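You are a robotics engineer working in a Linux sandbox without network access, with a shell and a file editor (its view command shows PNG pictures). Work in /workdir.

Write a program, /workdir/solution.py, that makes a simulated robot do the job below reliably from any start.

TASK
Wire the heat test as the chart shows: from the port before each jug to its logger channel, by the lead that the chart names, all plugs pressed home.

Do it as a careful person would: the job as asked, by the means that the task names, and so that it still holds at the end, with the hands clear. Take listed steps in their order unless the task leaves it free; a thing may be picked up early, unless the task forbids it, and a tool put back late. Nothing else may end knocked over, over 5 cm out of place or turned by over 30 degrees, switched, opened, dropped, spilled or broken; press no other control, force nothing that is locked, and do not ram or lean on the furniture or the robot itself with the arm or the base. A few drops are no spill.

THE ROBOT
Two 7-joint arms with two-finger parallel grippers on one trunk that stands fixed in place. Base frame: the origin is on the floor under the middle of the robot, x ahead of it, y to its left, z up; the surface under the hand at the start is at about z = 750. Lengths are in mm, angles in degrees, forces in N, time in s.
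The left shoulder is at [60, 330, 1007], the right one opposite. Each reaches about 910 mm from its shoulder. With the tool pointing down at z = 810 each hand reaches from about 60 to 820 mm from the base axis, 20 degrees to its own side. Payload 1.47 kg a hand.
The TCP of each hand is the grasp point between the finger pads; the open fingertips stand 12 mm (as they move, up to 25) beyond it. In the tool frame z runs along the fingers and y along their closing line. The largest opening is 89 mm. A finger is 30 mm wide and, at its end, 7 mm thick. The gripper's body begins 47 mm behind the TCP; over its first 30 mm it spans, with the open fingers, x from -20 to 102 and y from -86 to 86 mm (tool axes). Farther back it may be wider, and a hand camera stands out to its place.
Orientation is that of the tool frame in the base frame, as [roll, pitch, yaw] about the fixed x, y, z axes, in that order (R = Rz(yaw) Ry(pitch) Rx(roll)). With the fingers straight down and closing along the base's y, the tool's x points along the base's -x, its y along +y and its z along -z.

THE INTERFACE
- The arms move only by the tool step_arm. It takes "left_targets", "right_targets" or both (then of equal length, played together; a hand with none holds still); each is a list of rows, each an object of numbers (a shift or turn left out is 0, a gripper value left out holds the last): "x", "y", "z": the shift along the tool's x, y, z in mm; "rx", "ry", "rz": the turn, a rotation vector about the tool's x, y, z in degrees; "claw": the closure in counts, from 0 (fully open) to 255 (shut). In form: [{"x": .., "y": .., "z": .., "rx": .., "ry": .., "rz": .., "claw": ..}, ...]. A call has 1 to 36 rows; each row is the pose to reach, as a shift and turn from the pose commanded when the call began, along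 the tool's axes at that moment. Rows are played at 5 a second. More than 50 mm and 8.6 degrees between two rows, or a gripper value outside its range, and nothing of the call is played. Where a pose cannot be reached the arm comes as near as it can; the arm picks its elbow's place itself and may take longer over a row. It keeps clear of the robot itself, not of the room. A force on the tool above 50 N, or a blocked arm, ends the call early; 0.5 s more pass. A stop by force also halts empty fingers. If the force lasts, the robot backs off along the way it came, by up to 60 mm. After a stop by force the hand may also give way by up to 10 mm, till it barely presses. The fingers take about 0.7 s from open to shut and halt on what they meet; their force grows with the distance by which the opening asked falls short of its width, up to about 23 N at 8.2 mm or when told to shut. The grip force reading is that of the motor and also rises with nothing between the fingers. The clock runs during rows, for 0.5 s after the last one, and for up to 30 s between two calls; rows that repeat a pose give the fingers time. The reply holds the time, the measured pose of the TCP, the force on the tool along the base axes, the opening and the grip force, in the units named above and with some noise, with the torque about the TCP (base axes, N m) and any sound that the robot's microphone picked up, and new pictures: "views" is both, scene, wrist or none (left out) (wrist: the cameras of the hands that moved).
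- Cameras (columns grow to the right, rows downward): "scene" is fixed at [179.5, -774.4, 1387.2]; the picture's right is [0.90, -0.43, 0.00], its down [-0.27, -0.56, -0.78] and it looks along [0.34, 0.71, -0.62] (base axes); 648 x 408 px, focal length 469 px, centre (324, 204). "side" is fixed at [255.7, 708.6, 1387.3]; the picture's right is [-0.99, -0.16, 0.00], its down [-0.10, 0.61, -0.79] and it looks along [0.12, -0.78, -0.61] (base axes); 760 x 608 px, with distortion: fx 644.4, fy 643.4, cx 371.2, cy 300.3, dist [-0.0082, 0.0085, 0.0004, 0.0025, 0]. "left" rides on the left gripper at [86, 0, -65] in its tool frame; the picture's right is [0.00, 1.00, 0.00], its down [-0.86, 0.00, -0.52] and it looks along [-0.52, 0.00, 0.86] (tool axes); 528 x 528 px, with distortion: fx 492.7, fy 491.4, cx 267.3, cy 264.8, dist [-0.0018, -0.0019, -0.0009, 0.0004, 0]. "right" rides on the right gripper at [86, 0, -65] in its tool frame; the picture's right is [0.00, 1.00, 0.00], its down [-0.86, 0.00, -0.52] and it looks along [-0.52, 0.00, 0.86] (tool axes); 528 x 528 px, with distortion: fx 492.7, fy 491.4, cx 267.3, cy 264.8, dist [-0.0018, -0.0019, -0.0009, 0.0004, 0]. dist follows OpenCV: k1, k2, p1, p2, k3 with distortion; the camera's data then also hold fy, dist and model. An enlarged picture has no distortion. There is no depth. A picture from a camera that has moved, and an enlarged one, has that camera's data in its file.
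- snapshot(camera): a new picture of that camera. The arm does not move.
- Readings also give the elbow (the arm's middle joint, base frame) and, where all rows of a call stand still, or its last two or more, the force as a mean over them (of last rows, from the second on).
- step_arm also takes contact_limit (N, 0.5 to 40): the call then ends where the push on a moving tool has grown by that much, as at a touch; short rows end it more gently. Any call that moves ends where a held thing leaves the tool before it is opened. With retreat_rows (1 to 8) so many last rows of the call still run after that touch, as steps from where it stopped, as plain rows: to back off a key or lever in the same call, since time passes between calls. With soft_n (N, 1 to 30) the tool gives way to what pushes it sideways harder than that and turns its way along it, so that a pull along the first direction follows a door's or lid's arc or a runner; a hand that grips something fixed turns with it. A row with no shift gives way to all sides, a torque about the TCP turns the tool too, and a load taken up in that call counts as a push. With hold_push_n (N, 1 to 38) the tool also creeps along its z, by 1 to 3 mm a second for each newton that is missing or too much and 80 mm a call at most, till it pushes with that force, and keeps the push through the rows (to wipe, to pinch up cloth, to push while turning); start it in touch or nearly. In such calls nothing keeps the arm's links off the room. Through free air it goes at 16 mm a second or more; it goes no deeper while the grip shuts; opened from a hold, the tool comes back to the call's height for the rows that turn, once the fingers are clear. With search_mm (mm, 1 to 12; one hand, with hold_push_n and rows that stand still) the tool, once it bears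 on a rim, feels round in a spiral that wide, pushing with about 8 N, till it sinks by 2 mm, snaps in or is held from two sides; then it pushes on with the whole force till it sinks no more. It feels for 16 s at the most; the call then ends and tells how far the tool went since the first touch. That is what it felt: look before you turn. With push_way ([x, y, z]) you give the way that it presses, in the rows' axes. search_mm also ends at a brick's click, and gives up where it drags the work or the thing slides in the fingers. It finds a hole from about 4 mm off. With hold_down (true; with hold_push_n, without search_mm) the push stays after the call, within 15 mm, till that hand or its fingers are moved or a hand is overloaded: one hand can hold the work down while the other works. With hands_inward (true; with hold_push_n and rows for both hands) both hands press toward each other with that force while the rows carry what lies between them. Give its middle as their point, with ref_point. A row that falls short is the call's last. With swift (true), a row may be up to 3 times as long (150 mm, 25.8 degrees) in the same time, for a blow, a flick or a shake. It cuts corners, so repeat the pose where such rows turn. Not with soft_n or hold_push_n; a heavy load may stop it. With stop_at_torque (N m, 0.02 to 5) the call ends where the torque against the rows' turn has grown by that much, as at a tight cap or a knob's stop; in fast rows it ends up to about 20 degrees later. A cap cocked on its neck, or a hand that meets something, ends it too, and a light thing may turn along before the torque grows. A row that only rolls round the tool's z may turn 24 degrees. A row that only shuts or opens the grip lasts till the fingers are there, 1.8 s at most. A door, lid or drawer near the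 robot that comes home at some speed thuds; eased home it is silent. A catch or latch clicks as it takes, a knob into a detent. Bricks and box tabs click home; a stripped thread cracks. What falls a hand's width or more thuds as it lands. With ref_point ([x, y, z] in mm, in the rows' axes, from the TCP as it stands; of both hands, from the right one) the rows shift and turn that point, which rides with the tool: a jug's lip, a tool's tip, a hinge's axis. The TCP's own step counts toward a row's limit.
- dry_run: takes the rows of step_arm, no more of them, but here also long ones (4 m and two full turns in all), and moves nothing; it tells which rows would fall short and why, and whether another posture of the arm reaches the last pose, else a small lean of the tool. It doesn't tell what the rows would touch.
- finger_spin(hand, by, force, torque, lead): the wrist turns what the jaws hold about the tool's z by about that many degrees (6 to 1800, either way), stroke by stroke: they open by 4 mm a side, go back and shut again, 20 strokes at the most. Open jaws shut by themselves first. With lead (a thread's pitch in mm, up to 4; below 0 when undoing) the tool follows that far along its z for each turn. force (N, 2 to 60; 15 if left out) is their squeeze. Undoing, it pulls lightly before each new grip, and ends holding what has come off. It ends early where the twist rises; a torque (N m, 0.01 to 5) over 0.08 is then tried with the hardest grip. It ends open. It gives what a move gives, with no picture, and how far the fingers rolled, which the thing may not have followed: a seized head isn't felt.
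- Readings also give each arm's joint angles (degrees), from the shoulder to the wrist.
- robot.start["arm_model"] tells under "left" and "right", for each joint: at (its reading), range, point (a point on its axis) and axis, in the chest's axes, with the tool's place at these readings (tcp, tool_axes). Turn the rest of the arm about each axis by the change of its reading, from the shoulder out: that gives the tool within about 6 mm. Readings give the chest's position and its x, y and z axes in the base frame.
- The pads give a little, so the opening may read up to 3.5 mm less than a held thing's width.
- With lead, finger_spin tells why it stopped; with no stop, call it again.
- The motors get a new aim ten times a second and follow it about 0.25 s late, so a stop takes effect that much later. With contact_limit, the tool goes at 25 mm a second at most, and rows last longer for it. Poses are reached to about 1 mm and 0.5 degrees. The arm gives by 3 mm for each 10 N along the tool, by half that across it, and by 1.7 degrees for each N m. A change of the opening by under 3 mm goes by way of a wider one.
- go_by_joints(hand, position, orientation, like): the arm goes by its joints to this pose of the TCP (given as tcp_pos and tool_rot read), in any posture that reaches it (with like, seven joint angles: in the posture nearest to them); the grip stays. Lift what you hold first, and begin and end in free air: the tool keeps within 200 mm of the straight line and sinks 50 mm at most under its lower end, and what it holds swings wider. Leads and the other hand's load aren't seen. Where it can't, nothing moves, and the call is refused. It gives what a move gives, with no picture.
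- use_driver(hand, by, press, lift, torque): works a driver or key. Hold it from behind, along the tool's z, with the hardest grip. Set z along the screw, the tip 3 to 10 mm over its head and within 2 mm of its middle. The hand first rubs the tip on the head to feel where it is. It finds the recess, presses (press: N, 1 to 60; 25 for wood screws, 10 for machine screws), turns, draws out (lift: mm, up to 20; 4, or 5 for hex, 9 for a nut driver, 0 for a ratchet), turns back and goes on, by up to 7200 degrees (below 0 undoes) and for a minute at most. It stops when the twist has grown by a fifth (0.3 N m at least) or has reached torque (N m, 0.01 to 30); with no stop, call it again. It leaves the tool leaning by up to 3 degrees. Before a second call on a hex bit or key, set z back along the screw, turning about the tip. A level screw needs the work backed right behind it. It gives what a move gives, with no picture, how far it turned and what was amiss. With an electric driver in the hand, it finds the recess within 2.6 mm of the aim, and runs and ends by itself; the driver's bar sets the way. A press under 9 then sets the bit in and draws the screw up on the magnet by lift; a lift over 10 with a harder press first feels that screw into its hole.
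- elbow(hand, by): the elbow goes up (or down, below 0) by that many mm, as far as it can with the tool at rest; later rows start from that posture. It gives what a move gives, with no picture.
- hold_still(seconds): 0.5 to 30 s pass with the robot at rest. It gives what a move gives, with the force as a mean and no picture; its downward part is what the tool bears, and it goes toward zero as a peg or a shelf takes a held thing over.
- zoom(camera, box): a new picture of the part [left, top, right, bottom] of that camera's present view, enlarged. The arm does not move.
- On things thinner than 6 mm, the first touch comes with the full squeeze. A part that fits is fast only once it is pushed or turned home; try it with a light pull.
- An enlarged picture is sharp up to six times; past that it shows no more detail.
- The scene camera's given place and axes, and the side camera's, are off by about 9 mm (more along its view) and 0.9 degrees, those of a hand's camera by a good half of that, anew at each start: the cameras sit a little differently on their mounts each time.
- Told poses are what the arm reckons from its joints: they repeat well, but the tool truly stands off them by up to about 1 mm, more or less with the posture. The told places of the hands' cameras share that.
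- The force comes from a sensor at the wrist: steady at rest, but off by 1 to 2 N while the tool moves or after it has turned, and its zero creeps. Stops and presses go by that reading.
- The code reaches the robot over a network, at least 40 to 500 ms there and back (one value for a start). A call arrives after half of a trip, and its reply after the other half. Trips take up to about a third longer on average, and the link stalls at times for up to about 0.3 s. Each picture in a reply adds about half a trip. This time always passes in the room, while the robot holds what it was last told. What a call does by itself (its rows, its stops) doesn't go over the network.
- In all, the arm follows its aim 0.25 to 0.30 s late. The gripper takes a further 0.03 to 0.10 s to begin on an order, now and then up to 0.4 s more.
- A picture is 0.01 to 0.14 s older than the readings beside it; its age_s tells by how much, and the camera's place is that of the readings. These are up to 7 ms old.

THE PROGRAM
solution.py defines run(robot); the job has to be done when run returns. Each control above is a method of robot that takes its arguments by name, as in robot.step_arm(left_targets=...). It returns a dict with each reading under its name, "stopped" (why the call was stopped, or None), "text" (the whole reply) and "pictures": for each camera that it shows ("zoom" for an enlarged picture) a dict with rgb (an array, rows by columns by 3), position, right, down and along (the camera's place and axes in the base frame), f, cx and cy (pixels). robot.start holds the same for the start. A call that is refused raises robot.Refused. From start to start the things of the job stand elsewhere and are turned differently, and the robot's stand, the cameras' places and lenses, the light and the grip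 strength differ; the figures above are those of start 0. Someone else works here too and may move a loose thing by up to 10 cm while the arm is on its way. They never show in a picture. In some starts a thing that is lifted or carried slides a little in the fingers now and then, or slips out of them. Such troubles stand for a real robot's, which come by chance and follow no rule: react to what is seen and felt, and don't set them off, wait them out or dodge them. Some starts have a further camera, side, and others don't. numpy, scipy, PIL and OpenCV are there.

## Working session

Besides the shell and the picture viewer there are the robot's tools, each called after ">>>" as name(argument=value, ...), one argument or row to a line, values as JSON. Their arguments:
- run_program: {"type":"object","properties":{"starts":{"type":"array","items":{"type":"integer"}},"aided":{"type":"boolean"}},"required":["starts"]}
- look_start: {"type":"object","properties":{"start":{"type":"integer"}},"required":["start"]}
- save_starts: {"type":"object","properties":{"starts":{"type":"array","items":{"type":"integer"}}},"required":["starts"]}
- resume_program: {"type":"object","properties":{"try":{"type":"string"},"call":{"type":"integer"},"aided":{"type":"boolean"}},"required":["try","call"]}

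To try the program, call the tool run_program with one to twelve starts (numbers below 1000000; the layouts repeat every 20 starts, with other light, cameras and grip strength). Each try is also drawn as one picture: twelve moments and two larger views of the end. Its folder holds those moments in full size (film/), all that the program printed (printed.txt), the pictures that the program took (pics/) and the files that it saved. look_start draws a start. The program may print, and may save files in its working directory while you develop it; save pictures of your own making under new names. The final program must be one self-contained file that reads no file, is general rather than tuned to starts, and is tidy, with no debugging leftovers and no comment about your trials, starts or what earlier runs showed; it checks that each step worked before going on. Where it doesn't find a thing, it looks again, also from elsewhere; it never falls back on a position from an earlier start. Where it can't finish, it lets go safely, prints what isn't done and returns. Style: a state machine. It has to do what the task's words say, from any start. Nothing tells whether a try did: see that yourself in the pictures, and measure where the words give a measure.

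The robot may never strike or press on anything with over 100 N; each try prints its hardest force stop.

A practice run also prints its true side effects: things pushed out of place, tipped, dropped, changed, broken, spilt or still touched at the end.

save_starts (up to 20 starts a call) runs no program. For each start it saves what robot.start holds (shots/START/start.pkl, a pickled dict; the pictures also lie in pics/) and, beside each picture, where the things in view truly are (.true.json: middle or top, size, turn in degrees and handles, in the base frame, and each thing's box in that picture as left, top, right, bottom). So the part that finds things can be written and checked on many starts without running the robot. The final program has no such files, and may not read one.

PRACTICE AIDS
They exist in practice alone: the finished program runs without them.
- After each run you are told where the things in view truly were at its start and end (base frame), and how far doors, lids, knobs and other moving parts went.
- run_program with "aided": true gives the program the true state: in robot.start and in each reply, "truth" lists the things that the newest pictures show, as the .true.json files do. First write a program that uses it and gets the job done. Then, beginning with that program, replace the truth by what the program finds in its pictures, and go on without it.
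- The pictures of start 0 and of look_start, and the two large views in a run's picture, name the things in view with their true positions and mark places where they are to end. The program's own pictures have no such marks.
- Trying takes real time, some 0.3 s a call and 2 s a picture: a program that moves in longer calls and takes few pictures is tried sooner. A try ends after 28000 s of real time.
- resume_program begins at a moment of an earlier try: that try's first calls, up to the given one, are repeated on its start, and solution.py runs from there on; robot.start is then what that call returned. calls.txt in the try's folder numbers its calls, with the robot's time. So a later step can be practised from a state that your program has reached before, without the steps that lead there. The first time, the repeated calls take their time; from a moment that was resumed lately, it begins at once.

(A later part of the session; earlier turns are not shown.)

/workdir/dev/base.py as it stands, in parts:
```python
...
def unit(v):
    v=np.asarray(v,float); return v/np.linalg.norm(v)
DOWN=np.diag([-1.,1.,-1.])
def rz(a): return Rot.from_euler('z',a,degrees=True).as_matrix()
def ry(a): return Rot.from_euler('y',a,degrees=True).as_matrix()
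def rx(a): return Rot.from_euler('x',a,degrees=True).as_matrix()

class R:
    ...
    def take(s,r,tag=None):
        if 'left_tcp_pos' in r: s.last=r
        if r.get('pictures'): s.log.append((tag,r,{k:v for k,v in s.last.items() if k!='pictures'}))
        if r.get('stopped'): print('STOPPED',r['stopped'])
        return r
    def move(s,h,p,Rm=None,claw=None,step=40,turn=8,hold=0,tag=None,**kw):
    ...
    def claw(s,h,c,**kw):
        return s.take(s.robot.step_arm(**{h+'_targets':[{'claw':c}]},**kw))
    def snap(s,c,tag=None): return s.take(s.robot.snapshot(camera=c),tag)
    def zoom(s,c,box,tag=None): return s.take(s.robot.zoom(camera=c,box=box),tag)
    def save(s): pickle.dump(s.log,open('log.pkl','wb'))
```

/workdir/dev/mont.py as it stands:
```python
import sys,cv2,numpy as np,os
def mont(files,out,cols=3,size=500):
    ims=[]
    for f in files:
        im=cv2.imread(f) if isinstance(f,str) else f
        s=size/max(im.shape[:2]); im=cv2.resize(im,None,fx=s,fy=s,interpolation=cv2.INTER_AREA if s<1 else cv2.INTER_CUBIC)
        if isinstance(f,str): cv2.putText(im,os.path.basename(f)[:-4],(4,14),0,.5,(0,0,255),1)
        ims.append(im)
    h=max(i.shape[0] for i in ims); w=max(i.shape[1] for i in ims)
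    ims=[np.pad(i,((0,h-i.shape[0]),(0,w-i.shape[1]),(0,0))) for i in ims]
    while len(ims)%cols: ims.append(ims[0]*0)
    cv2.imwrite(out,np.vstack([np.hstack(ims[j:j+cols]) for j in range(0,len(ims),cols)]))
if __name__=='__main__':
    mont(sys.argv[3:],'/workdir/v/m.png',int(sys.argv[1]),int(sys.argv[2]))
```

View /workdir/v/m.png

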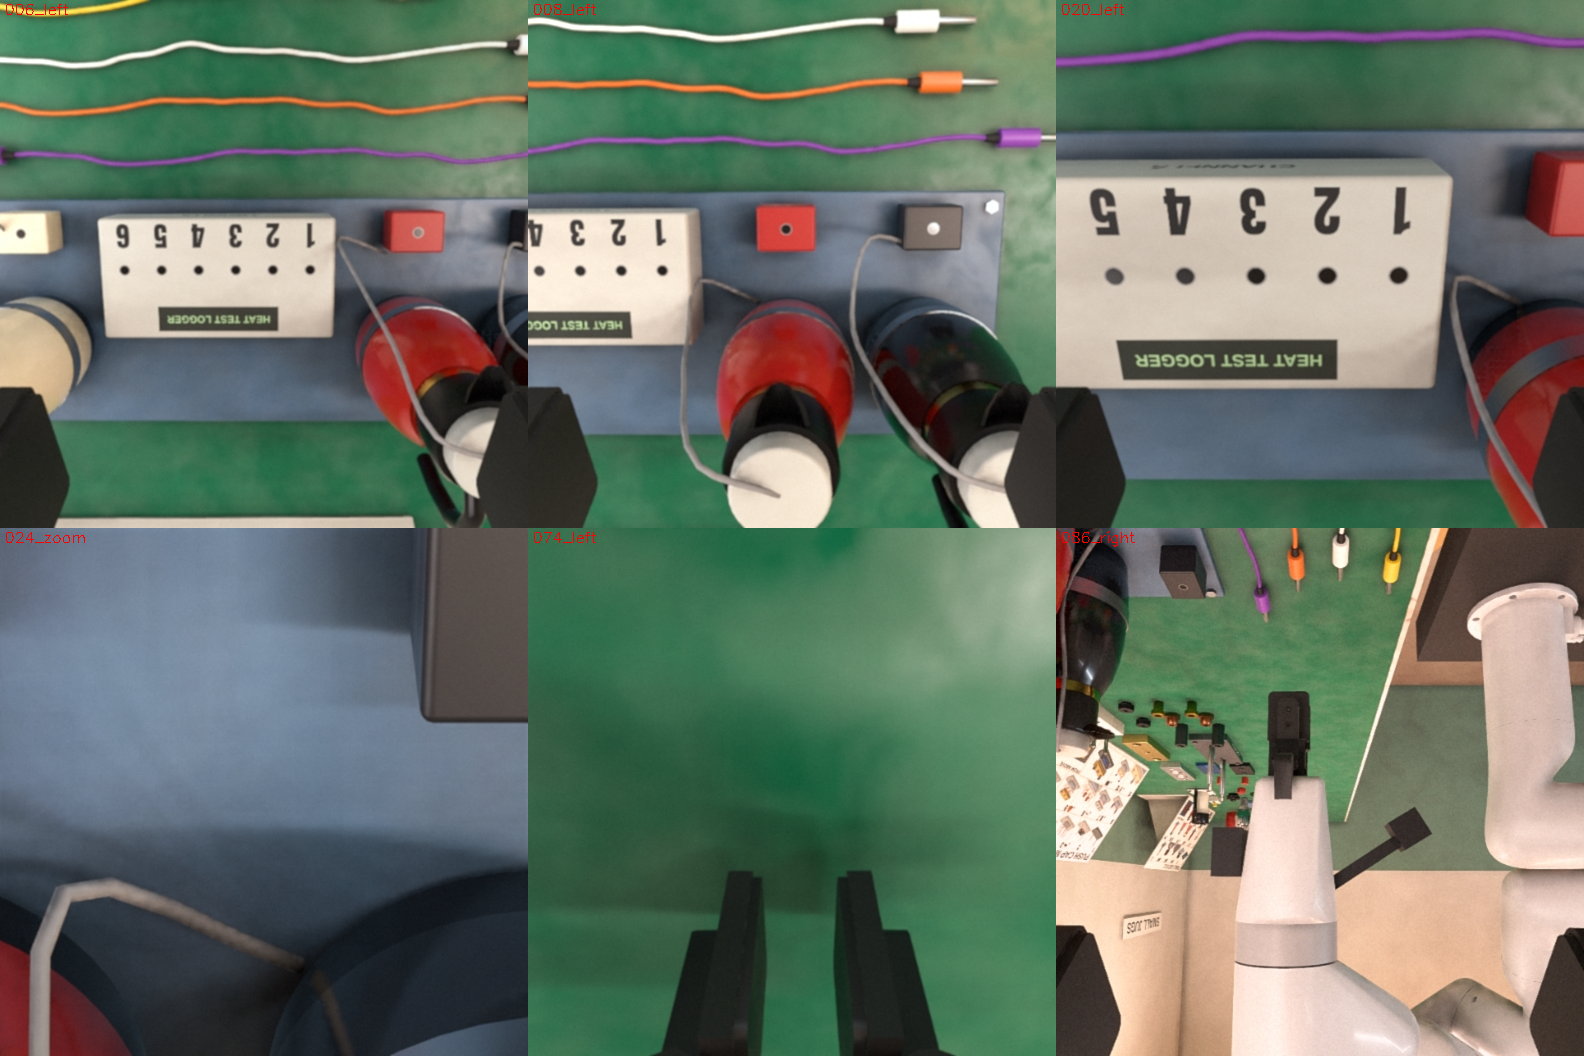

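```bash
cd /workdir; cat > dev/cam.py <<'EOF'
import numpy as np,cv2,pickle,json
from scipy.spatial.transform import Rotation as Rot
np.set_printoptions(precision=2,suppress=True,linewidth=170)
class Cam:
    def __init__(s,p):
        s.rgb=p.get('rgb'); s.c=np.array(p['position'],float)
        s.R=np.c_[p['right'],p['down'],p['along']].astype(float)
        s.K=np.array([[p['f'],0,p['cx']],[0,p.get('fy',p['f']),p['cy']],[0,0,1.]]); s.d=np.array(p.get('dist',[0]*5),float)
    def proj(s,P):
        Q=(np.atleast_2d(P)-s.c)@s.R
        return cv2.projectPoints(Q,np.zeros(3),np.zeros(3),s.K,s.d)[0][:,0]-.5
    def ray(s,uv):
        n=cv2.undistortPoints(np.atleast_2d(np.array(uv,float))[:,None]+.5,s.K,s.d)[:,0]
        r=np.c_[n,np.ones(len(n))]@s.R.T
        return r/np.linalg.norm(r,axis=1)[:,None]
    def plane(s,uv,val,ax=2):
        r=s.ray(uv); return s.c+r*((val-s.c[ax])/r[:,ax])[:,None]
def load(f):
    p=json.load(open(f+'.json')); p['rgb']=cv2.imread(f+'.png')[:,:,::-1]; return Cam(p)
def pose(r,h): return np.array(r[h+'_tcp_pos'],float), Rot.from_euler('xyz',r[h+'_tool_rot'],degrees=True).as_matrix()
EOF
cat > /tmp/a.py <<'EOF'
import sys; sys.path.insert(0,'dev')
from cam import *
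c=load('runs/002_start0/pics/086_right')
for n,uv,y in [('tipL',(1269,692),135),('tipR',(1309,692),135),('bodyL',(1262,777),130),('bodyR',(1324,777),130),('boxa',(1211,828),130),('boxb',(1211,876),130),('boxfar',(1213,827),170),('cam1',(1413,808),165),('cam2',(1431,834),135),('cam3',(1404,850),135),('cam4',(1385,826),160),('flL',(1236,922),150),('flR',(1336,922),150),('l6',(1234,1000),150)]:
    P=c.plane((uv[0]-1056,uv[1]-528),y,1)[0]
    print(n,-(P[0]-328.9),-(P[2]-949.7))
L=pickle.load(open('runs/002_start0/log.pkl','rb'))
for tag,r,st in L:
    for h,p in r['pictures'].items():
        if h in('left','right'):
            t,Rm=pose(st,h); c=Cam(p); print(tag,h,Rm.T@(c.c-t),Rot.from_matrix(Rm.T@c.R).as_rotvec(degrees=True))
print(L[0][1].keys(),L[0][1]['text'])
# holes
H=[(470,40-26*i,790) for i in range(6)]+[(440,y,786) for y in (225,125,-170,-270)]
c=load('runs/002_start0/pics/006_left');d=load('runs/002_start0/pics/000_left')
def tri(obs):
    A=np.zeros((3,3));b=np.zeros(3)
    for c,uv in obs:
        r=c.ray(uv)[0];M=np.eye(3)-np.outer(r,r);A+=M;b+=M@c.c
    return np.linalg.solve(A,b)
print(tri([(c,(310,269)),(d,(140,222))]),tri([(c,(418,232)),(d,(250,182))]))
EOF
python3 /tmp/a.py
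```

```text
tipL -14.416247726148583 18.110734330186915
tipR 17.357519638765268 18.067401413313632
bodyL -17.984504316174537 -52.019713045292065
bodyR 29.127423734241063 -52.08079064748165
boxa -55.29322795643094 -90.9418856823529
boxb -53.97593160738444 -126.37490049158328
boxfar -62.7422856079404 -86.02480134225266
cam1 102.45743709918167 -71.03338921210639
cam2 109.82227596598028 -95.2134596580579
cam3 89.08322390353337 -107.22850146075552
cam4 78.42609357821146 -86.43203647396058
flL -38.099799639601315 -160.96048238336925
flR 38.1089328864187 -161.0467971302378
l6 -37.998925895299294 -217.39844107290378
survey left [ 85.79   0.91 -65.15] [-24.31 -24.38  87.51]
survey left [ 86.62   0.89 -65.42] [-24.38 -24.39  87.62]
survey left [ 86.32   0.71 -64.78] [-24.5  -24.39  87.6 ]
survey left [ 86.03   1.08 -64.79] [-24.45 -24.31  87.54]
survey left [ 85.92   0.17 -65.05] [-24.39 -24.32  87.56]
survey left [ 86.41   0.6  -64.85] [-24.38 -24.35  87.61]
survey left [ 85.93   0.92 -64.52] [-24.32 -24.43  87.64]
survey left [ 86.25   0.91 -64.56] [-24.4  -24.42  87.61]
survey left [ 86.12   0.6  -64.7 ] [-24.38 -24.38  87.63]
survey right [ 85.5   -1.85 -65.7 ] [-24.46 -24.35  87.59]
survey right [ 85.81  -1.31 -65.6 ] [-24.33 -24.31  87.62]
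survey right [ 85.43  -1.3  -65.75] [-24.35 -24.31  87.63]
survey right [ 86.18  -0.82 -65.68] [-24.38 -24.38  87.5 ]
survey right [ 86.21  -1.68 -65.7 ] [-24.42 -24.38  87.62]
survey right [ 84.74  -1.22 -65.65] [-24.41 -24.39  87.53]
survey right [ 85.12  -1.49 -65.21] [-24.31 -24.31  87.58]
survey right [ 86.27  -1.07 -65.56] [-24.46 -24.37  87.6 ]
survey right [ 85.2   -1.73 -65.6 ] [-24.36 -24.39  87.53]
claw left [ 86.08   0.69 -64.95] [-24.39 -24.36  87.63]
claw left [ 86.25   0.67 -64.85] [-24.4  -24.33  87.55]
claw left [ 86.26   0.76 -64.65] [-24.42 -24.42  87.54]
claw left [ 86.04   0.77 -64.35] [-24.39 -24.34  87.64]
claw left [ 86.47   0.96 -64.75] [-24.37 -24.45  87.62]
claw left [ 85.83   0.84 -64.8 ] [-24.36 -24.44  87.6 ]
sideview right [ -0.38 183.48  21.66] [-80.23   0.16  -0.05]
dict_keys(['stopped', 'text', 'taken', 'truth', 'pictures']) taken
[468.26   9.71 810.16] [439.45  99.55 796.25]
```

```bash
cd /workdir; cat > /tmp/a.py <<'EOF'
import sys; sys.path.insert(0,'dev')
from cam import *
from mont import mont
from scipy.optimize import least_squares
L=pickle.load(open('runs/002_start0/log.pkl','rb'))
V=[(h,Cam(p)) for tag,r,st in L if tag=='survey' for h,p in r['pictures'].items()]
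V+=[(h,load('runs/002_start0/pics/000_'+h)) for h in ('left','right')]
H=np.array([(468,10-30*i,810) for i in range(6)]+[(439,y,796) for y in (215,100,-230,-345)],float)
def patch(c,P,half=14,s=5):
    g=np.arange(-half*s,half*s+1)/s
    X,Y=np.meshgrid(g,g,indexing='ij')
    uv=c.proj(np.c_[X.ravel()+P[0],Y.ravel()+P[1],np.full(X.size,P[2])]).reshape(*X.shape,2).astype(np.float32)
    if uv.min()<0 or uv.max()>527: return None
    return cv2.remap(np.ascontiguousarray(c.rgb),uv[...,0],uv[...,1],cv2.INTER_CUBIC)
def ring(im,s=5):
    g=cv2.GaussianBlur(im.astype(np.float32),(0,0),1.5)
    gx=cv2.Sobel(g,cv2.CV_32F,1,0);gy=cv2.Sobel(g,cv2.CV_32F,0,1)
    a=(gx*gx-gy*gy).sum(2);b=(2*gx*gy).sum(2);m=(gx*gx+gy*gy).sum(2)
    n=m+100;a/=n;b/=n
    k=np.arange(-25,26);X,Y=np.meshgrid(k,k);r=np.hypot(X,Y)/s;t=np.arctan2(Y,X)
    w=np.exp(-(r-3.6)**2/2/.5**2);w/=w.sum()
    sc=cv2.filter2D(a,-1,w*np.cos(2*t))+cv2.filter2D(b,-1,w*np.sin(2*t))
    sc[:20]=sc[-20:]=0;sc[:,:20]=sc[:,-20:]=0
    i,j=np.unravel_index(sc.argmax(),sc.shape)
    f=lambda a,b,c:.5*(a-c)/(a-2*b+c)
    return i+f(*sc[i-1:i+2,j]),j+f(*sc[i,j-1:j+2]),sc[i,j]
obs=[];ims=[]
for vi,(h,c) in enumerate(V):
    for k,P in enumerate(H):
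        im=patch(c,P)
        if im is None: continue
        i,j,sc=ring(im)
        if sc>.7:
            obs.append((vi,k,c.ray(c.proj(P+[i/5-14,j/5-14,0]))[0]@c.R))
print(len(obs),np.bincount([o[1] for o in obs]))
def res(x):
    P=x[12:].reshape(-1,3);out=[]
    for vi,k,r in obs:
        h,c=V[vi];e=x[:6] if h=='left' else x[6:12]
        Q=((P[k]-c.c)@c.R-e[:3])@Rot.from_rotvec(e[3:],degrees=True).as_matrix()
        out+=list((Q[:2]/Q[2]-r[:2]/r[2])*Q[2])
    return np.r_[out,x[:12]*np.tile([.05]*3+[.5]*3,2)]
s=least_squares(res,np.r_[np.zeros(12),H.ravel()],loss='soft_l1',f_scale=.5)
print(s.x[:12].reshape(2,6));print(s.x[12:].reshape(-1,3));r=s.fun[:-12].reshape(-1,2);print(r.std())
for vi in range(len(V)):
    m=[o[0]==vi for o in obs]; print(vi,V[vi][0],sum(m),r[m].mean(0),r[m].std(0))
pickle.dump(s.x,open('/tmp/ba.pkl','wb'))
EOF
python3 /tmp/a.py
```

```text
123 [17 17 17 17 16 14  3 14  6  2]
[[-0.75 -0.11  7.16  0.39 -0.47  0.05]
 [ 0.41 -2.44  8.53  0.64 -0.18 -0.28]]
[[ 467.41    5.52  805.27]
 [ 467.48  -24.48  805.26]
 [ 467.54  -54.49  805.25]
 [ 467.62  -84.53  805.22]
 [ 467.71 -114.53  805.14]
 [ 467.75 -144.54  805.15]
 [ 438.96  205.15  791.11]
 [ 439.3    95.45  789.24]
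 [ 439.99 -234.6   788.84]
 [ 440.37 -344.85  788.53]]
0.18372176108071267
0 left 7 [ 0.06 -0.15] [0.04 0.01]
1 left 8 [-0.06  0.13] [0.07 0.03]
2 left 5 [-0.31 -0.05] [0.04 0.06]
3 left 7 [-0.23 -0.1 ] [0.05 0.02]
4 left 7 [ 0.11 -0.23] [0.03 0.03]
5 left 7 [-0.1   0.28] [0.08 0.03]
6 left 7 [0.45 0.33] [0.05 0.02]
7 left 5 [-0.1  -0.18] [0.01 0.05]
8 left 2 [-0.03  0.16] [0.02 0.24]
9 right 7 [0.01 0.01] [0.03 0.02]
10 right 8 [-0.09  0.1 ] [0.05 0.04]
11 right 5 [0.05 0.1 ] [0.02 0.05]
12 right 7 [-0.06 -0.01] [0.04 0.02]
13 right 7 [-0.1   0.13] [0.09 0.03]
14 right 7 [ 0.12 -0.5 ] [0.06 0.04]
15 right 7 [ 0.03 -0.05] [0.06 0.02]
16 right 5 [-0.    0.17] [0.04 0.02]
17 right 4 [-0.02  0.04] [0.01 0.04]
18 left 6 [ 0.18 -0.14] [0.06 0.17]
19 right 5 [ 0.09 -0.04] [0.06 0.02]
```

```bash
cd /workdir; cat > dev/kin.py <<'EOF'
class Arm:
    def __init__(s,start,h):
        m=start['arm_model'][h]; o=np.array(start['chest position'])
        s.at=np.array(m['at']); s.lim=np.array(m['range']); s.pt=np.array(m['point'])+o
        s.ax=np.array(m['axis']); s.ax/=np.linalg.norm(s.ax,axis=1)[:,None]
        s.tcp=np.array(m['tcp'])+o; s.tool=Rot.from_matrix(np.array(m['tool_axes']).T).as_matrix()
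    def fk(s,q):
        q=np.atleast_2d(q); n=len(q)
        M=np.tile(np.eye(3),(n,1,1)); t=np.zeros((n,3)); pts=[];axs=[]
        for j in range(7):
            p=M@s.pt[j]+t; pts.append(p); axs.append(M@s.ax[j])
            M=M@Rot.from_rotvec(np.radians(q[:,j]-s.at[j])[:,None]*s.ax[j]).as_matrix()
            t=p-M@s.pt[j]
        return M@s.tcp+t,M@s.tool,np.stack(pts,1),np.stack(axs,1)
    def ik(s,p,Rm,q,it=60,margin=0):
        q=np.array(np.atleast_2d(q),float)
        for _ in range(it):
            t,M,pts,axs=s.fk(q)
            e=np.c_[(p-t)/300,Rot.from_matrix(Rm@M.transpose(0,2,1)).as_rotvec()]
            J=np.concatenate([np.cross(axs,t[:,None]-pts)/300,axs],2)
            dq=(J@np.linalg.solve(J.transpose(0,2,1)@J+1e-3*np.eye(6),e[...,None]))[...,0]
            dq/=np.maximum(1,np.abs(dq).max(1)/.4)[:,None]
            q=np.clip(q+np.degrees(dq),s.lim[:,0]+margin,s.lim[:,1]-margin)
        ok=np.linalg.norm(e,axis=1)<.005
        return q[ok],pts[ok]
def grasp_rot(d,n,th):
    # d pin direction, n: from plug axis to the side where the hand is
    th=np.radians(th); z=np.sin(th)*d-np.cos(th)*n; x=np.cos(th)*d+np.sin(th)*n
    return np.c_[x,np.cross(z,x),z]
EOF
cat > /tmp/a.py <<'EOF'
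exec(open('dev/base.py').read()+open('dev/kin.py').read())
np.set_printoptions(precision=0,suppress=True,linewidth=170)
s=pickle.load(open('shots/0/start.pkl','rb'))
A=Arm(s,'left'); rng=np.random.default_rng(0)
def sols(p,Rm):
    q=rng.uniform(A.lim[:,0],A.lim[:,1],(300,7)); q[:,0]*=.6;q[:,2]*=.5;q[:,1]*=.5
    q,pts=A.ik(p,Rm,q,margin=8)
    ok=(pts[:,3,2]>1080)
    q=q[ok];pts=pts[ok]
    out=''
    for name,m in (('N-',(q[:,5]>0)&(q[:,6]<0)),('N+',(q[:,5]>0)&(q[:,6]>=0)),('F',q[:,5]<0)):
        if m.any(): out+=' %s j7[%d,%d] j5[%d,%d] j6[%d,%d] ey[%d,%d]'%(name,q[m,6].min(),q[m,6].max(),q[m,4].min(),q[m,4].max(),q[m,5].min(),q[m,5].max(),pts[m,3,1].min(),pts[m,3,1].max())
    return out
Z=np.array([0,0,1.])
for x in (250,400,530):
    for y in (480,250,100,-100,-250,-400):
        print('pick',x,y,sols(np.array([x,y,780.]),grasp_rot(np.array([0,np.sign(y),0.]),Z,45)))
for x,y in ((440,300),(470,0),(440,-300),(600,300),(630,0),(600,-300)):
    for az in (-50,-25,0,25):
        print('ins',x,y,az,sols(np.array([x,y,850.]),grasp_rot(-Z,rz(az)@[-1,0,0],45)))
EOF
python3 /tmp/a.py
```

```text
pick 250 480  F j7[-141,18] j5[-167,167] j6[-87,-18] ey[66,484]
pick 250 250  N- j7[-167,-161] j5[-66,-61] j6[97,111] ey[428,457] N+ j7[102,167] j5[-33,43] j6[55,71] ey[134,288] F j7[-83,30] j5[-167,167] j6[-87,-52] ey[48,277]
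pick 250 100  N- j7[-167,-155] j5[-60,-47] j6[94,113] ey[274,308] N+ j7[113,167] j5[-19,39] j6[69,85] ey[101,195] F j7[-58,14] j5[-167,167] j6[-87,-73] ey[42,146]
pick 250 -100  N- j7[-167,-108] j5[126,136] j6[16,73] ey[131,246] N+ j7[63,167] j5[-167,167] j6[5,14] ey[275,385] F j7[-111,53] j5[-53,47] j6[-87,-31] ey[47,343]
pick 250 -250  N- j7[-167,-102] j5[121,139] j6[1,51] ey[95,157] N+ j7[54,94] j5[-141,-121] j6[1,20] ey[200,263] F j7[-115,167] j5[-167,167] j6[-60,0] ey[53,205]
pick 250 -400  N- j7[-90,-81] j5[62,114] j6[0,38] ey[49,77] N+ j7[29,33] j5[-82,-70] j6[2,9] ey[114,124] F j7[-78,24] j5[-61,58] j6[-6,0] ey[78,108]
pick 400 480  N+ j7[61,153] j5[-98,52] j6[17,100] ey[51,576] F j7[-124,-8] j5[-167,167] j6[-87,-30] ey[96,468]
pick 400 250  N+ j7[96,167] j5[-58,33] j6[51,81] ey[52,347] F j7[-78,-1] j5[-167,167] j6[-87,-58] ey[58,274]
pick 400 100  N+ j7[108,167] j5[-44,32] j6[69,86] ey[45,233] F j7[-37,-21] j5[144,167] j6[-87,-81] ey[90,122]
pick 400 -100  N- j7[-138,-113] j5[81,127] j6[1,85] ey[49,304] N+ j7[3,4] j5[-88,-86] j6[5,8] ey[399,408] F j7[-133,167] j5[-167,167] j6[-80,-1] ey[62,366]
pick 400 -250  N- j7[-116,-3] j5[-60,124] j6[0,66] ey[44,248] N+ j7[1,5] j5[-75,-66] j6[3,7] ey[255,267] F j7[-98,167] j5[-167,167] j6[-56,0] ey[74,244]
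pick 400 -400  N- j7[-82,-53] j5[14,81] j6[10,30] ey[56,103]
pick 530 480  N+ j7[71,145] j5[-93,34] j6[28,90] ey[88,516] F j7[-93,-31] j5[-167,167] j6[-87,-46] ey[180,425]
pick 530 250  N+ j7[95,158] j5[-74,27] j6[55,97] ey[50,376] F j7[-40,-37] j5[133,138] j6[-81,-79] ey[192,202]
pick 530 100  N+ j7[112,160] j5[-69,19] j6[75,106] ey[55,260]
pick 530 -100  N- j7[-122,-41] j5[-43,118] j6[10,82] ey[52,389] F j7[63,98] j5[-167,-84] j6[-66,-37] ey[148,265]
pick 530 -250  N- j7[-103,-50] j5[-17,110] j6[14,61] ey[59,239]
pick 530 -400 
ins 440 300 -50  N+ j7[48,159] j5[-76,111] j6[5,108] ey[54,605] F j7[-156,2] j5[-167,167] j6[-79,-19] ey[247,612]
ins 440 300 -25  N- j7[-141,0] j5[-167,167] j6[0,29] ey[433,600] N+ j7[8,84] j5[116,143] j6[3,79] ey[43,421] F j7[-166,167] j5[-63,63] j6[-87,-27] ey[134,610]
ins 440 300 0  N- j7[-101,-9] j5[-167,-127] j6[8,54] ey[325,606] N+ j7[31,115] j5[127,167] j6[8,45] ey[68,259] F j7[-122,145] j5[-51,52] j6[-79,-48] ey[84,557]
ins 440 300 25  N- j7[-71,-25] j5[-117,-104] j6[0,85] ey[202,602] N+ j7[143,162] j5[104,112] j6[2,24] ey[75,114] F j7[-167,166] j5[-167,167] j6[-87,-1] ey[72,458]
ins 470 0 -50  N- j7[-121,-1] j5[-167,167] j6[0,37] ey[301,512] N+ j7[0,97] j5[121,162] j6[1,65] ey[62,300] F j7[-167,167] j5[-58,45] j6[-75,-25] ey[51,373]
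ins 470 0 -25  N- j7[-93,-10] j5[-150,-119] j6[1,66] ey[210,485] N+ j7[0,126] j5[-159,161] j6[0,36] ey[79,199] F j7[-167,167] j5[-167,167] j6[-74,0] ey[103,339]
ins 470 0 0  N- j7[-167,-56] j5[-119,61] j6[0,91] ey[99,418] F j7[-138,134] j5[-167,167] j6[-65,0] ey[88,222]
ins 470 0 25  N- j7[-125,-47] j5[-110,41] j6[27,111] ey[73,342] F j7[56,135] j5[-167,167] j6[-87,-45] ey[42,179]
ins 440 -300 -50  N- j7[-115,-102] j5[-114,-57] j6[0,46] ey[128,233] N+ j7[133,146] j5[58,102] j6[0,30] ey[46,85] F j7[-167,167] j5[-167,167] j6[-44,0] ey[54,125]
ins 440 -300 -25  N- j7[-162,-83] j5[-113,52] j6[12,66] ey[48,184]
ins 440 -300 0  N- j7[-112,-73] j5[-107,16] j6[41,86] ey[42,121]
ins 440 -300 25 
ins 600 300 -50  N+ j7[56,157] j5[-65,119] j6[8,100] ey[98,603] F j7[-130,-17] j5[-167,167] j6[-66,-29] ey[308,565]
ins 600 300 -25  N- j7[-136,-114] j5[-118,-109] j6[1,20] ey[514,584] N+ j7[33,86] j5[109,125] j6[0,74] ey[64,404] F j7[-167,167] j5[-167,167] j6[-81,0] ey[155,524]
ins 600 300 0  N- j7[-105,-10] j5[-167,-123] j6[2,55] ey[319,601] N+ j7[23,106] j5[123,167] j6[2,39] ey[69,278] F j7[-167,167] j5[-56,56] j6[-64,-27] ey[97,478]
ins 600 300 25  N- j7[-79,-49] j5[-122,-95] j6[1,79] ey[218,569] N+ j7[147,148] j5[95,96] j6[2,7] ey[92,106] F j7[-167,167] j5[-167,167] j6[-82,-1] ey[123,453]
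ins 630 0 -50  N- j7[-145,-144] j5[-90,-82] j6[3,11] ey[388,416] N+ j7[75,94] j5[77,123] j6[0,65] ey[48,280] F j7[-167,167] j5[-167,167] j6[-68,0] ey[107,378]
ins 630 0 -25  N- j7[-109,-77] j5[-121,-107] j6[3,50] ey[272,447] N+ j7[92,121] j5[107,116] j6[0,40] ey[41,153] F j7[-167,167] j5[-167,167] j6[-60,0] ey[115,332]
ins 630 0 0  N- j7[-167,-73] j5[-122,43] j6[0,75] ey[86,399] F j7[-137,104] j5[-167,167] j6[-74,0] ey[61,251]
ins 630 0 25  N- j7[-131,-64] j5[-112,39] j6[26,92] ey[43,325]
ins 600 -300 -50  N- j7[-167,-145] j5[-63,-20] j6[9,20] ey[134,169] N+ j7[142,167] j5[17,68] j6[9,22] ey[67,106]
ins 600 -300 -25  N- j7[-145,-110] j5[-79,8] j6[19,39] ey[69,137]
ins 600 -300 0 
ins 600 -300 25 
```

```bash
cd /workdir; cat > dev/e2.py <<'EOF'
Z=np.array([0,0,1.])
def eul(Rm): return [float(v) for v in Rot.from_matrix(Rm).as_euler('xyz',degrees=True)]
def rows_to(r,h,p,Rm):
    p0,R0=r.pose(h)
    d=R0.T@(np.array(p,float)-p0); w=Rot.from_matrix(R0.T@Rm).as_rotvec(degrees=True)
    return [dict(zip(('x','y','z','rx','ry','rz'),map(float,np.r_[d,w]*i/12))) for i in range(1,13)]
def zoomat(r,cam,P,half,tag=None):
    p=r.robot.start['pictures'][cam] if cam in('scene','side') else r.snap(cam)['pictures'][cam]
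    Q=(np.array(P)-p['position'])@np.c_[p['right'],p['down'],p['along']]
    u,v=Q[:2]/Q[2]*p['f']+[p['cx'],p['cy']]; k=half/Q[2]*p['f']
    return r.zoom(cam,[int(u-k),int(v-k),int(u+k),int(v+k)],tag)
def show(r,h,tag):
    l=r.last; print(tag,l['time'],l[h+'_tcp_pos'],l[h+'_tool_rot'],'F',l[h+'_contact_force'],'w',l[h+'_width'],l[h+'_finger_force'],l[h+'_joint angles'],'|',l['text'].split('chest axes')[1].split('\n',1)[1:])
def run(robot):
    r=R(robot); h='left'; th=45
    d=unit([-.017,1,0]); B=np.array([371,286,757.5])-9*d
    Rm=grasp_rot(d,Z,th)
    G=np.array([-15,0,25.])+6.3*(Rm.T@Z)
    P=B-Rm@G
    r.move(h,[380,270,960],ry(20)@DOWN)
    zoomat(r,h,B,50)
    print(robot.dry_run(left_targets=rows_to(r,h,P+[0,0,100],Rm))['text'])
    r.take(robot.go_by_joints(hand=h,position=list(P+[0,0,100]),orientation=eul(Rm))); show(r,h,'pre')
    r.move(h,P+[0,0,25],Rm,claw=170,views='wrist'); show(r,h,'above')
    r.move(h,P+[0,0,-3],Rm,step=2,contact_limit=3,views='wrist'); show(r,h,'touch')
    r.move(h,r.pose(h)[0]+[0,0,.5],Rm)
    r.claw(h,255,views='wrist'); show(r,h,'grip')
    zoomat(r,'side',B,100);zoomat(r,'scene',B,100)
    r.move(h,P+[0,-40,130],Rm,step=20,views='both'); show(r,h,'lift')
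    hole=np.array([467.6,-84.5,805.2])
    Ri=grasp_rot(-Z,rz(-20)@[-1,0,0],th)
    Pi=hole+Z*(15+30+15)-Ri@G
    print(robot.dry_run(left_targets=rows_to(r,h,Pi+[0,0,40],Ri))['text'])
    r.move(h,Pi+[0,0,40],Ri,step=20,views='both'); show(r,h,'carry')
    r.move(h,Pi,Ri,step=20,hold=2,views='both'); show(r,h,'hover')
    print([t for t in r.last['truth'] if 'purple' in t['name']] if isinstance(r.last['truth'],list) else r.last['truth'])
    zt=unit([0,.8556,-.5177]); xt=unit([0,-.5177,-.8556]); Rw=np.c_[xt,np.cross(zt,xt),zt]
    Rw=rz(-25)@rx(-25)@Rw
    r.take(robot.go_by_joints(hand='right',position=[360,-300,900],orientation=eul(Rw)))
    zoomat(r,'right',hole+[0,0,40],70)
    r.snap('side')
    r.save()
EOF
cat dev/base.py dev/kin.py dev/e2.py > solution.py
```

```text
(no output)
```

>>> run_program(
  starts=[0],
  aided=true,
)

```text
start 0: the program ran to its end; ended at 36 s after 19 calls; force stops 0; side effects: ht purple lead a is still touched; picture: runs/003_start0/film.png
truly, at the start (base frame, mm): yellow lead middle [246.0, -57.0, 753.0]; yellow plug middle [233.0, 228.0, 757.0], turned 3.0 degrees; yellow plug middle [254.0, -342.0, 757.0], turned -178.0 degrees; white lead middle [291.0, -81.0, 753.0]; white plug middle [286.0, 204.0, 757.0], turned 1.0 degrees; white plug middle [292.0, -366.0, 757.0], turned -180.0 degrees; orange lead middle [332.0, -62.0, 753.0]; orange plug middle [330.0, 223.0, 757.0], turned 1.0 degrees; orange plug middle [330.0, -347.0, 757.0], turned 179.0 degrees; purple lead middle [375.0, 1.0, 753.0]; purple plug middle [371.0, 286.0, 757.0], turned 1.0 degrees; purple plug middle [374.0, -284.0, 757.0], turned 180.0 degrees
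truly, at the end (base frame, mm): yellow lead middle [246.0, -57.0, 753.0]; yellow plug middle [233.0, 228.0, 757.0], turned 3.0 degrees; yellow plug middle [254.0, -342.0, 757.0], turned -178.0 degrees; white lead middle [291.0, -81.0, 753.0]; white plug middle [286.0, 204.0, 757.0], turned 1.0 degrees; white plug middle [292.0, -366.0, 757.0], turned -180.0 degrees; orange lead middle [332.0, -62.0, 753.0]; orange plug middle [330.0, 223.0, 757.0], turned 1.0 degrees; orange plug middle [330.0, -347.0, 757.0], turned 179.0 degrees; purple lead middle [436.0, -85.0, 812.0]; purple plug middle [467.0, -84.0, 856.0], turned -11.0 degrees; purple plug middle [395.0, -279.0, 758.0], turned 2.0 degrees; wiring chart middle [841.0, -95.0, 926.0], turned -89.0 degrees
every row is in reach
pre 9.9 [370.7, 269.4, 879.6] [-180.0, -45.0, 90.8] F [3.3, 1.8, -0.7] w 88.8 0.0 [-54.0, -45.2, 86.1, 142.1, 4.8, 63.5, 109.4] | ['heard: rip, rip, rip']
above 11.2 [371.8, 270.6, 804.2] [-179.7, -45.2, 91.0] F [3.0, 2.0, -0.9] w 29.7 0.0 [-66.2, -46.6, 103.0, 143.1, 9.8, 53.6, 113.4] | []
STOPPED stopped in row 14 (left hand): the force on the tool changed by as much as was asked; the commanded pose now lies on the row's line, as far along as the tool got
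touch 15.3 [371.6, 269.8, 778.5] [179.6, -44.8, 91.4] F [0.0, -0.3, 0.2] w 29.7 0.1 [-69.7, -48.1, 108.4, 143.3, 12.5, 49.8, 114.3] | ["stopped in row 14 (left hand): the force on the tool changed by as much as was asked; the commanded pose now lies on the row's line, as far along as the tool got"]
grip 18.1 [371.6, 269.7, 779.3] [-179.8, -45.0, 90.5] F [0.2, -0.1, 2.6] w 14.7 22.7 [-69.7, -48.1, 108.3, 143.2, 12.2, 50.0, 113.9] | []
lift 21.6 [371.2, 230.2, 909.2] [179.9, -44.8, 91.1] F [0.2, -0.1, -0.3] w 14.7 22.8 [-52.3, -45.3, 85.1, 134.9, 4.8, 71.9, 110.5] | []
every row is in reach
carry 26.4 [447.9, -77.3, 911.2] [-180.0, 44.7, 160.1] F [-3.5, -1.8, 0.2] w 14.7 23.1 [-48.5, -51.4, 101.5, 128.9, 78.6, 15.1, 161.0] | []
hover 28.5 [447.1, -76.4, 871.9] [179.9, 45.1, 160.0] F [-3.6, -1.6, 0.2] w 14.7 23.4 [-53.7, -51.5, 110.1, 127.2, 90.2, 9.7, 151.7] | []
[{'name': 'purple lead', 'centre': [436.0, -85.0, 812.0], 'corners': [[377.0, -161.0, 754.0], [393.0, -246.0, 758.0], [521.0, -51.0, 865.0], [438.0, -7.0, 813.0]], 'top_z': 912.0}, {'name': 'purple plug', 'centre': [467.0, -84.0, 856.0], 'size': [15.0, 15.0, 70.0], 'yaw': -11.0, 'tilt': 1, 'foot_top_z': [821.0, 891.0]}, {'name': 'purple plug', 'centre': [395.0, -279.0, 758.0], 'size': [15.0, 15.0, 70.0], 'yaw': 2.0, 'tilt': 90, 'foot_top_z': [747.0, 768.0]}]
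```

```bash
cd /workdir; head -3 runs/003_start0/printed.txt; cd runs/003_start0/pics; ls *.png | tr '\n' ' '; python3 ../../../dev/mont.py 4 400 $(ls *.png | grep -v ^000 | grep -v scene | tail -n 16)
```

```text
every row is in reach
pre 9.9 [370.7, 269.4, 879.6] [-180.0, -45.0, 90.8] F [3.3, 1.8, -0.7] w 88.8 0.0 [-54.0, -45.2, 86.1, 142.1, 4.8, 63.5, 109.4] | ['heard: rip, rip, rip']
above 11.2 [371.8, 270.6, 804.2] [-179.7, -45.2, 91.0] F [3.0, 2.0, -0.9] w 29.7 0.0 [-66.2, -46.6, 103.0, 143.1, 9.8, 53.6, 113.4] | []
000_left.png 000_right.png 000_scene.png 000_side.png 002_left.png 003_zoom.png 007_left.png 008_left.png 011_left.png 012_zoom.png 013_zoom.png 014_left.png 014_scene.png 016_left.png 016_scene.png 017_left.png 017_scene.png 020_right.png 021_zoom.png 022_side.png 
```

View /workdir/v/m.png

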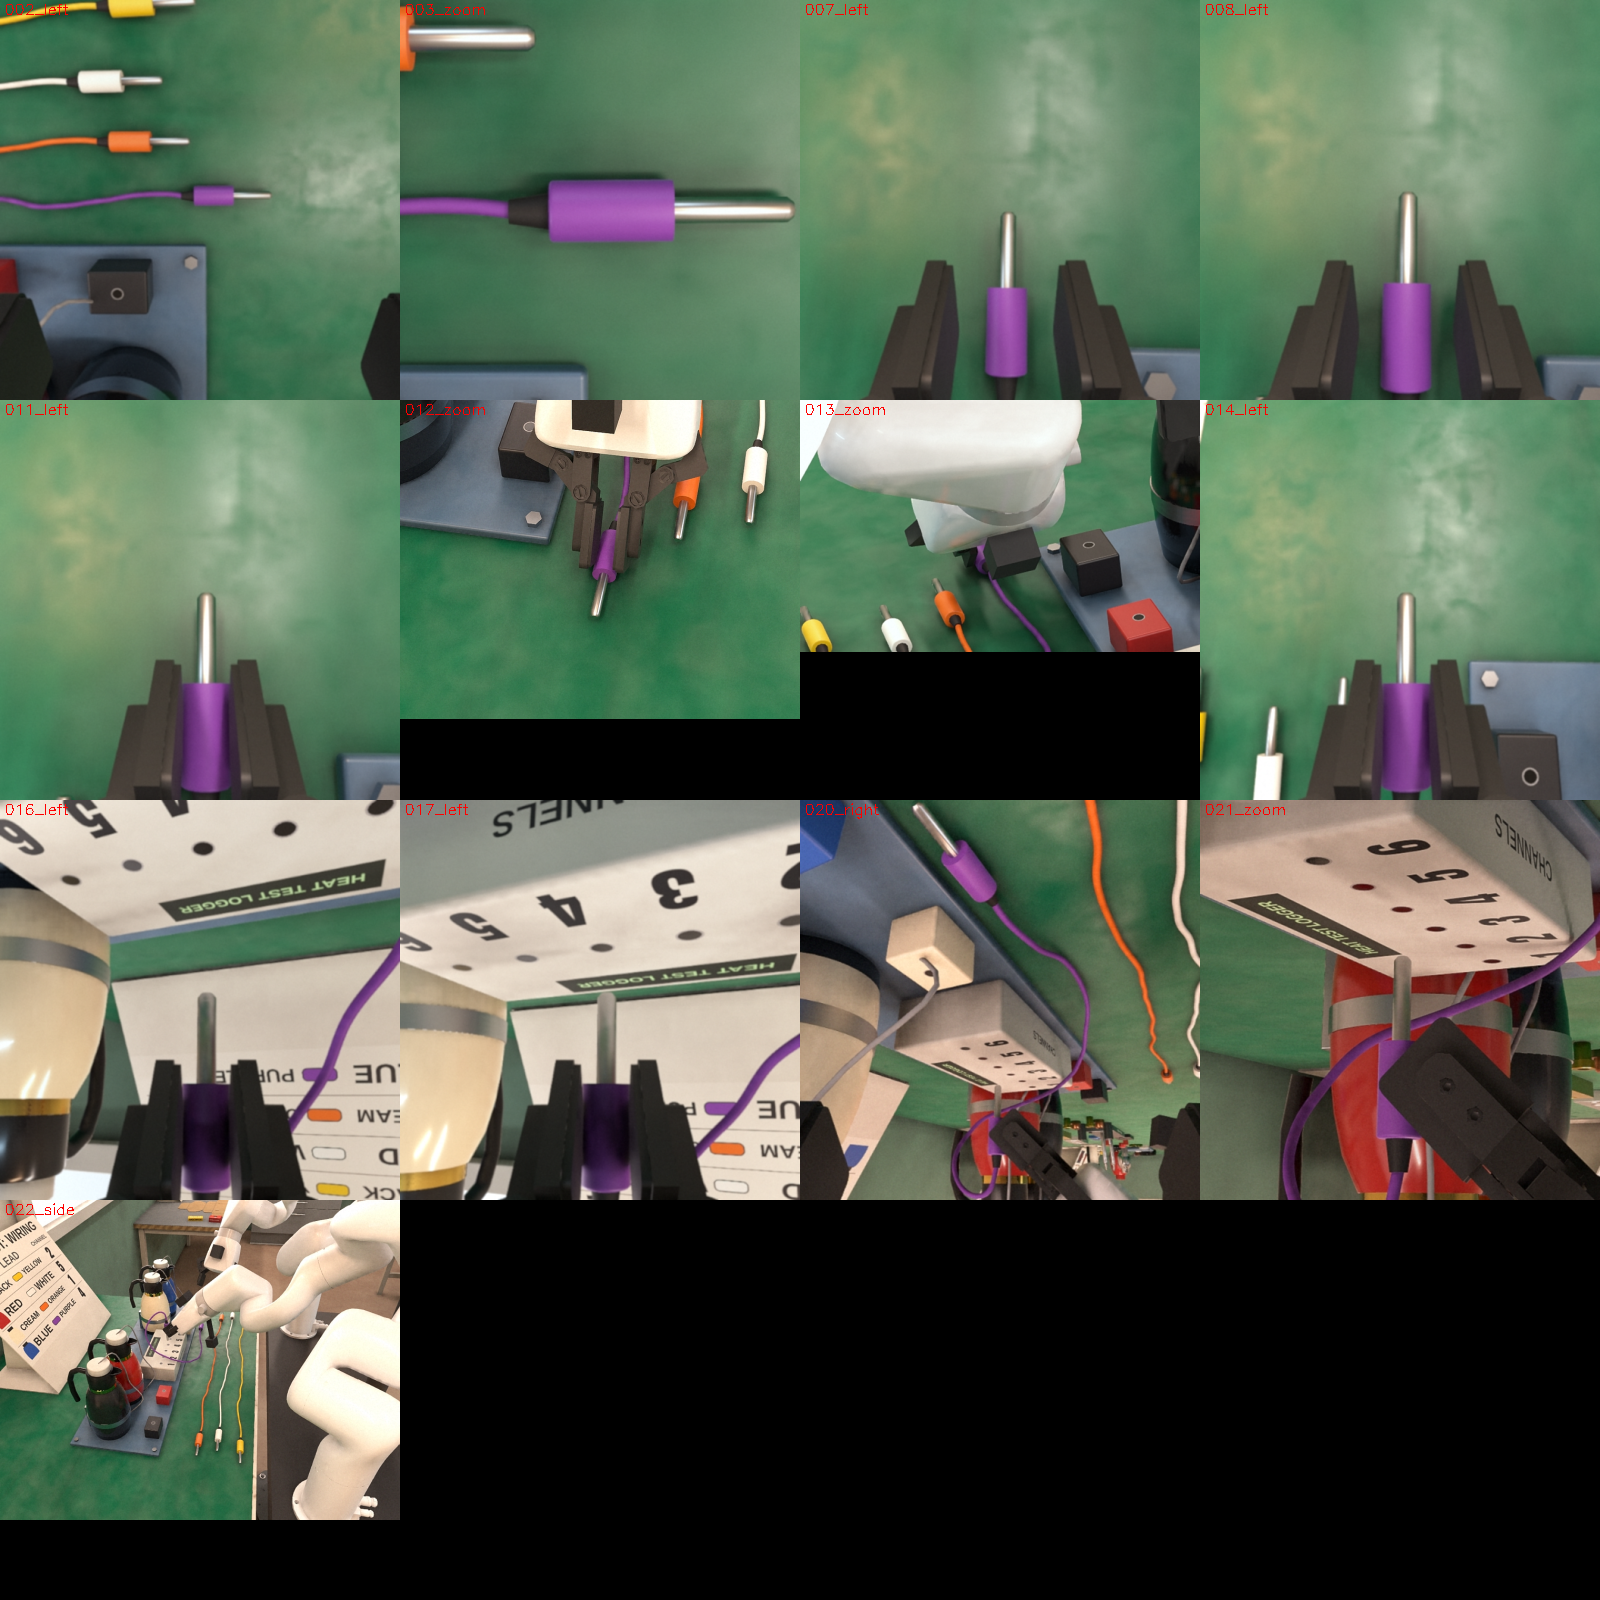

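```bash
cd /workdir; sed -n '1,/^def run/p' dev/e2.py | head -n -1 > dev/util.py; cat > dev/e3.py <<'EOF'
def plugs(r,col):
    return [t for t in r.snap('side')['truth'] if t['name']==col+' plug']
def run(robot):
    r=R(robot); h='left'; th=45
    for i in range(5):
        r.take(robot.hold_still(seconds=2)); show(r,h,'rest')
    r.snap('left')
    d=unit([-.017,1,0]); B=np.array([371,286,757.5])-17*d
    Rm=grasp_rot(d,Z,th)
    G=np.array([-15,0,25.])+6.6*(Rm.T@Z)
    P=B-Rm@G
    r.take(robot.go_by_joints(hand=h,position=list(P+[0,0,100]),orientation=eul(Rm))); show(r,h,'pre')
    r.move(h,P+[0,0,10],Rm,claw=170); show(r,h,'above')
    r.move(h,P+[0,0,-4],Rm,step=1,contact_limit=3); show(r,h,'touch')
    r.claw(h,255); show(r,h,'grip')
    r.move(h,P+[0,-40,130],Rm,step=20); show(r,h,'lift')
    hole=np.array([467.6,-84.5,805.2])
    Ri=grasp_rot(-Z,rz(-25)@[-1,0,0],th)
    Pi=hole+Z*(22+30)-Ri@G
    r.move(h,Pi+[0,0,50],Ri,step=20); show(r,h,'carry')
    r.move(h,Pi+[0,0,4],Ri,step=20,hold=2,views='wrist'); show(r,h,'hover')
    print(plugs(r,'purple'))
    dn=Ri.T@-Z
    for i in range(19):
        row=dict(zip('xyz',map(float,dn*2)))
        r.take(robot.step_arm(left_targets=[row]*3)); print(i,round(r.pose(h)[0][2]-Pi[2],1),r.last['left_contact_force'],r.last['left_ft_torque'],r.last['text'].split('chest axes')[1].split('\n')[1:])
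    r.snap(h); print(plugs(r,'purple'))
    for i in range(12):
        row=dict(zip('xyz',map(float,-dn*1)))
        r.take(robot.step_arm(left_targets=[row]*3)); print(i,round(r.pose(h)[0][2]-Pi[2],1),r.last['left_contact_force'],r.last['text'].split('chest axes')[1].split('\n')[1:])
    r.move(h,Pi+[0,0,6],Ri,step=4,views='wrist'); show(r,h,'out');print(plugs(r,'purple'))
    r.move(h,Pi+[3,0,2],Ri,step=4)
    r.take(robot.step_arm(left_targets=[{}]*10,hold_push_n=15,search_mm=5,push_way=list(map(float,dn)),views='wrist')); show(r,h,'search'); print(round(r.pose(h)[0][2]-Pi[2],1),plugs(r,'purple'))
    r.claw(h,190); show(r,h,'open')
    r.move(h,r.pose(h)[0]-Ri[:,2]*80,step=10); show(r,h,'away'); print(plugs(r,'purple'))
    zoomat(r,'scene',hole,100);zoomat(r,'side',hole,200)
    r.save()
EOF
cat dev/base.py dev/kin.py dev/util.py dev/e3.py > solution.py
```

```text
(no output)
```

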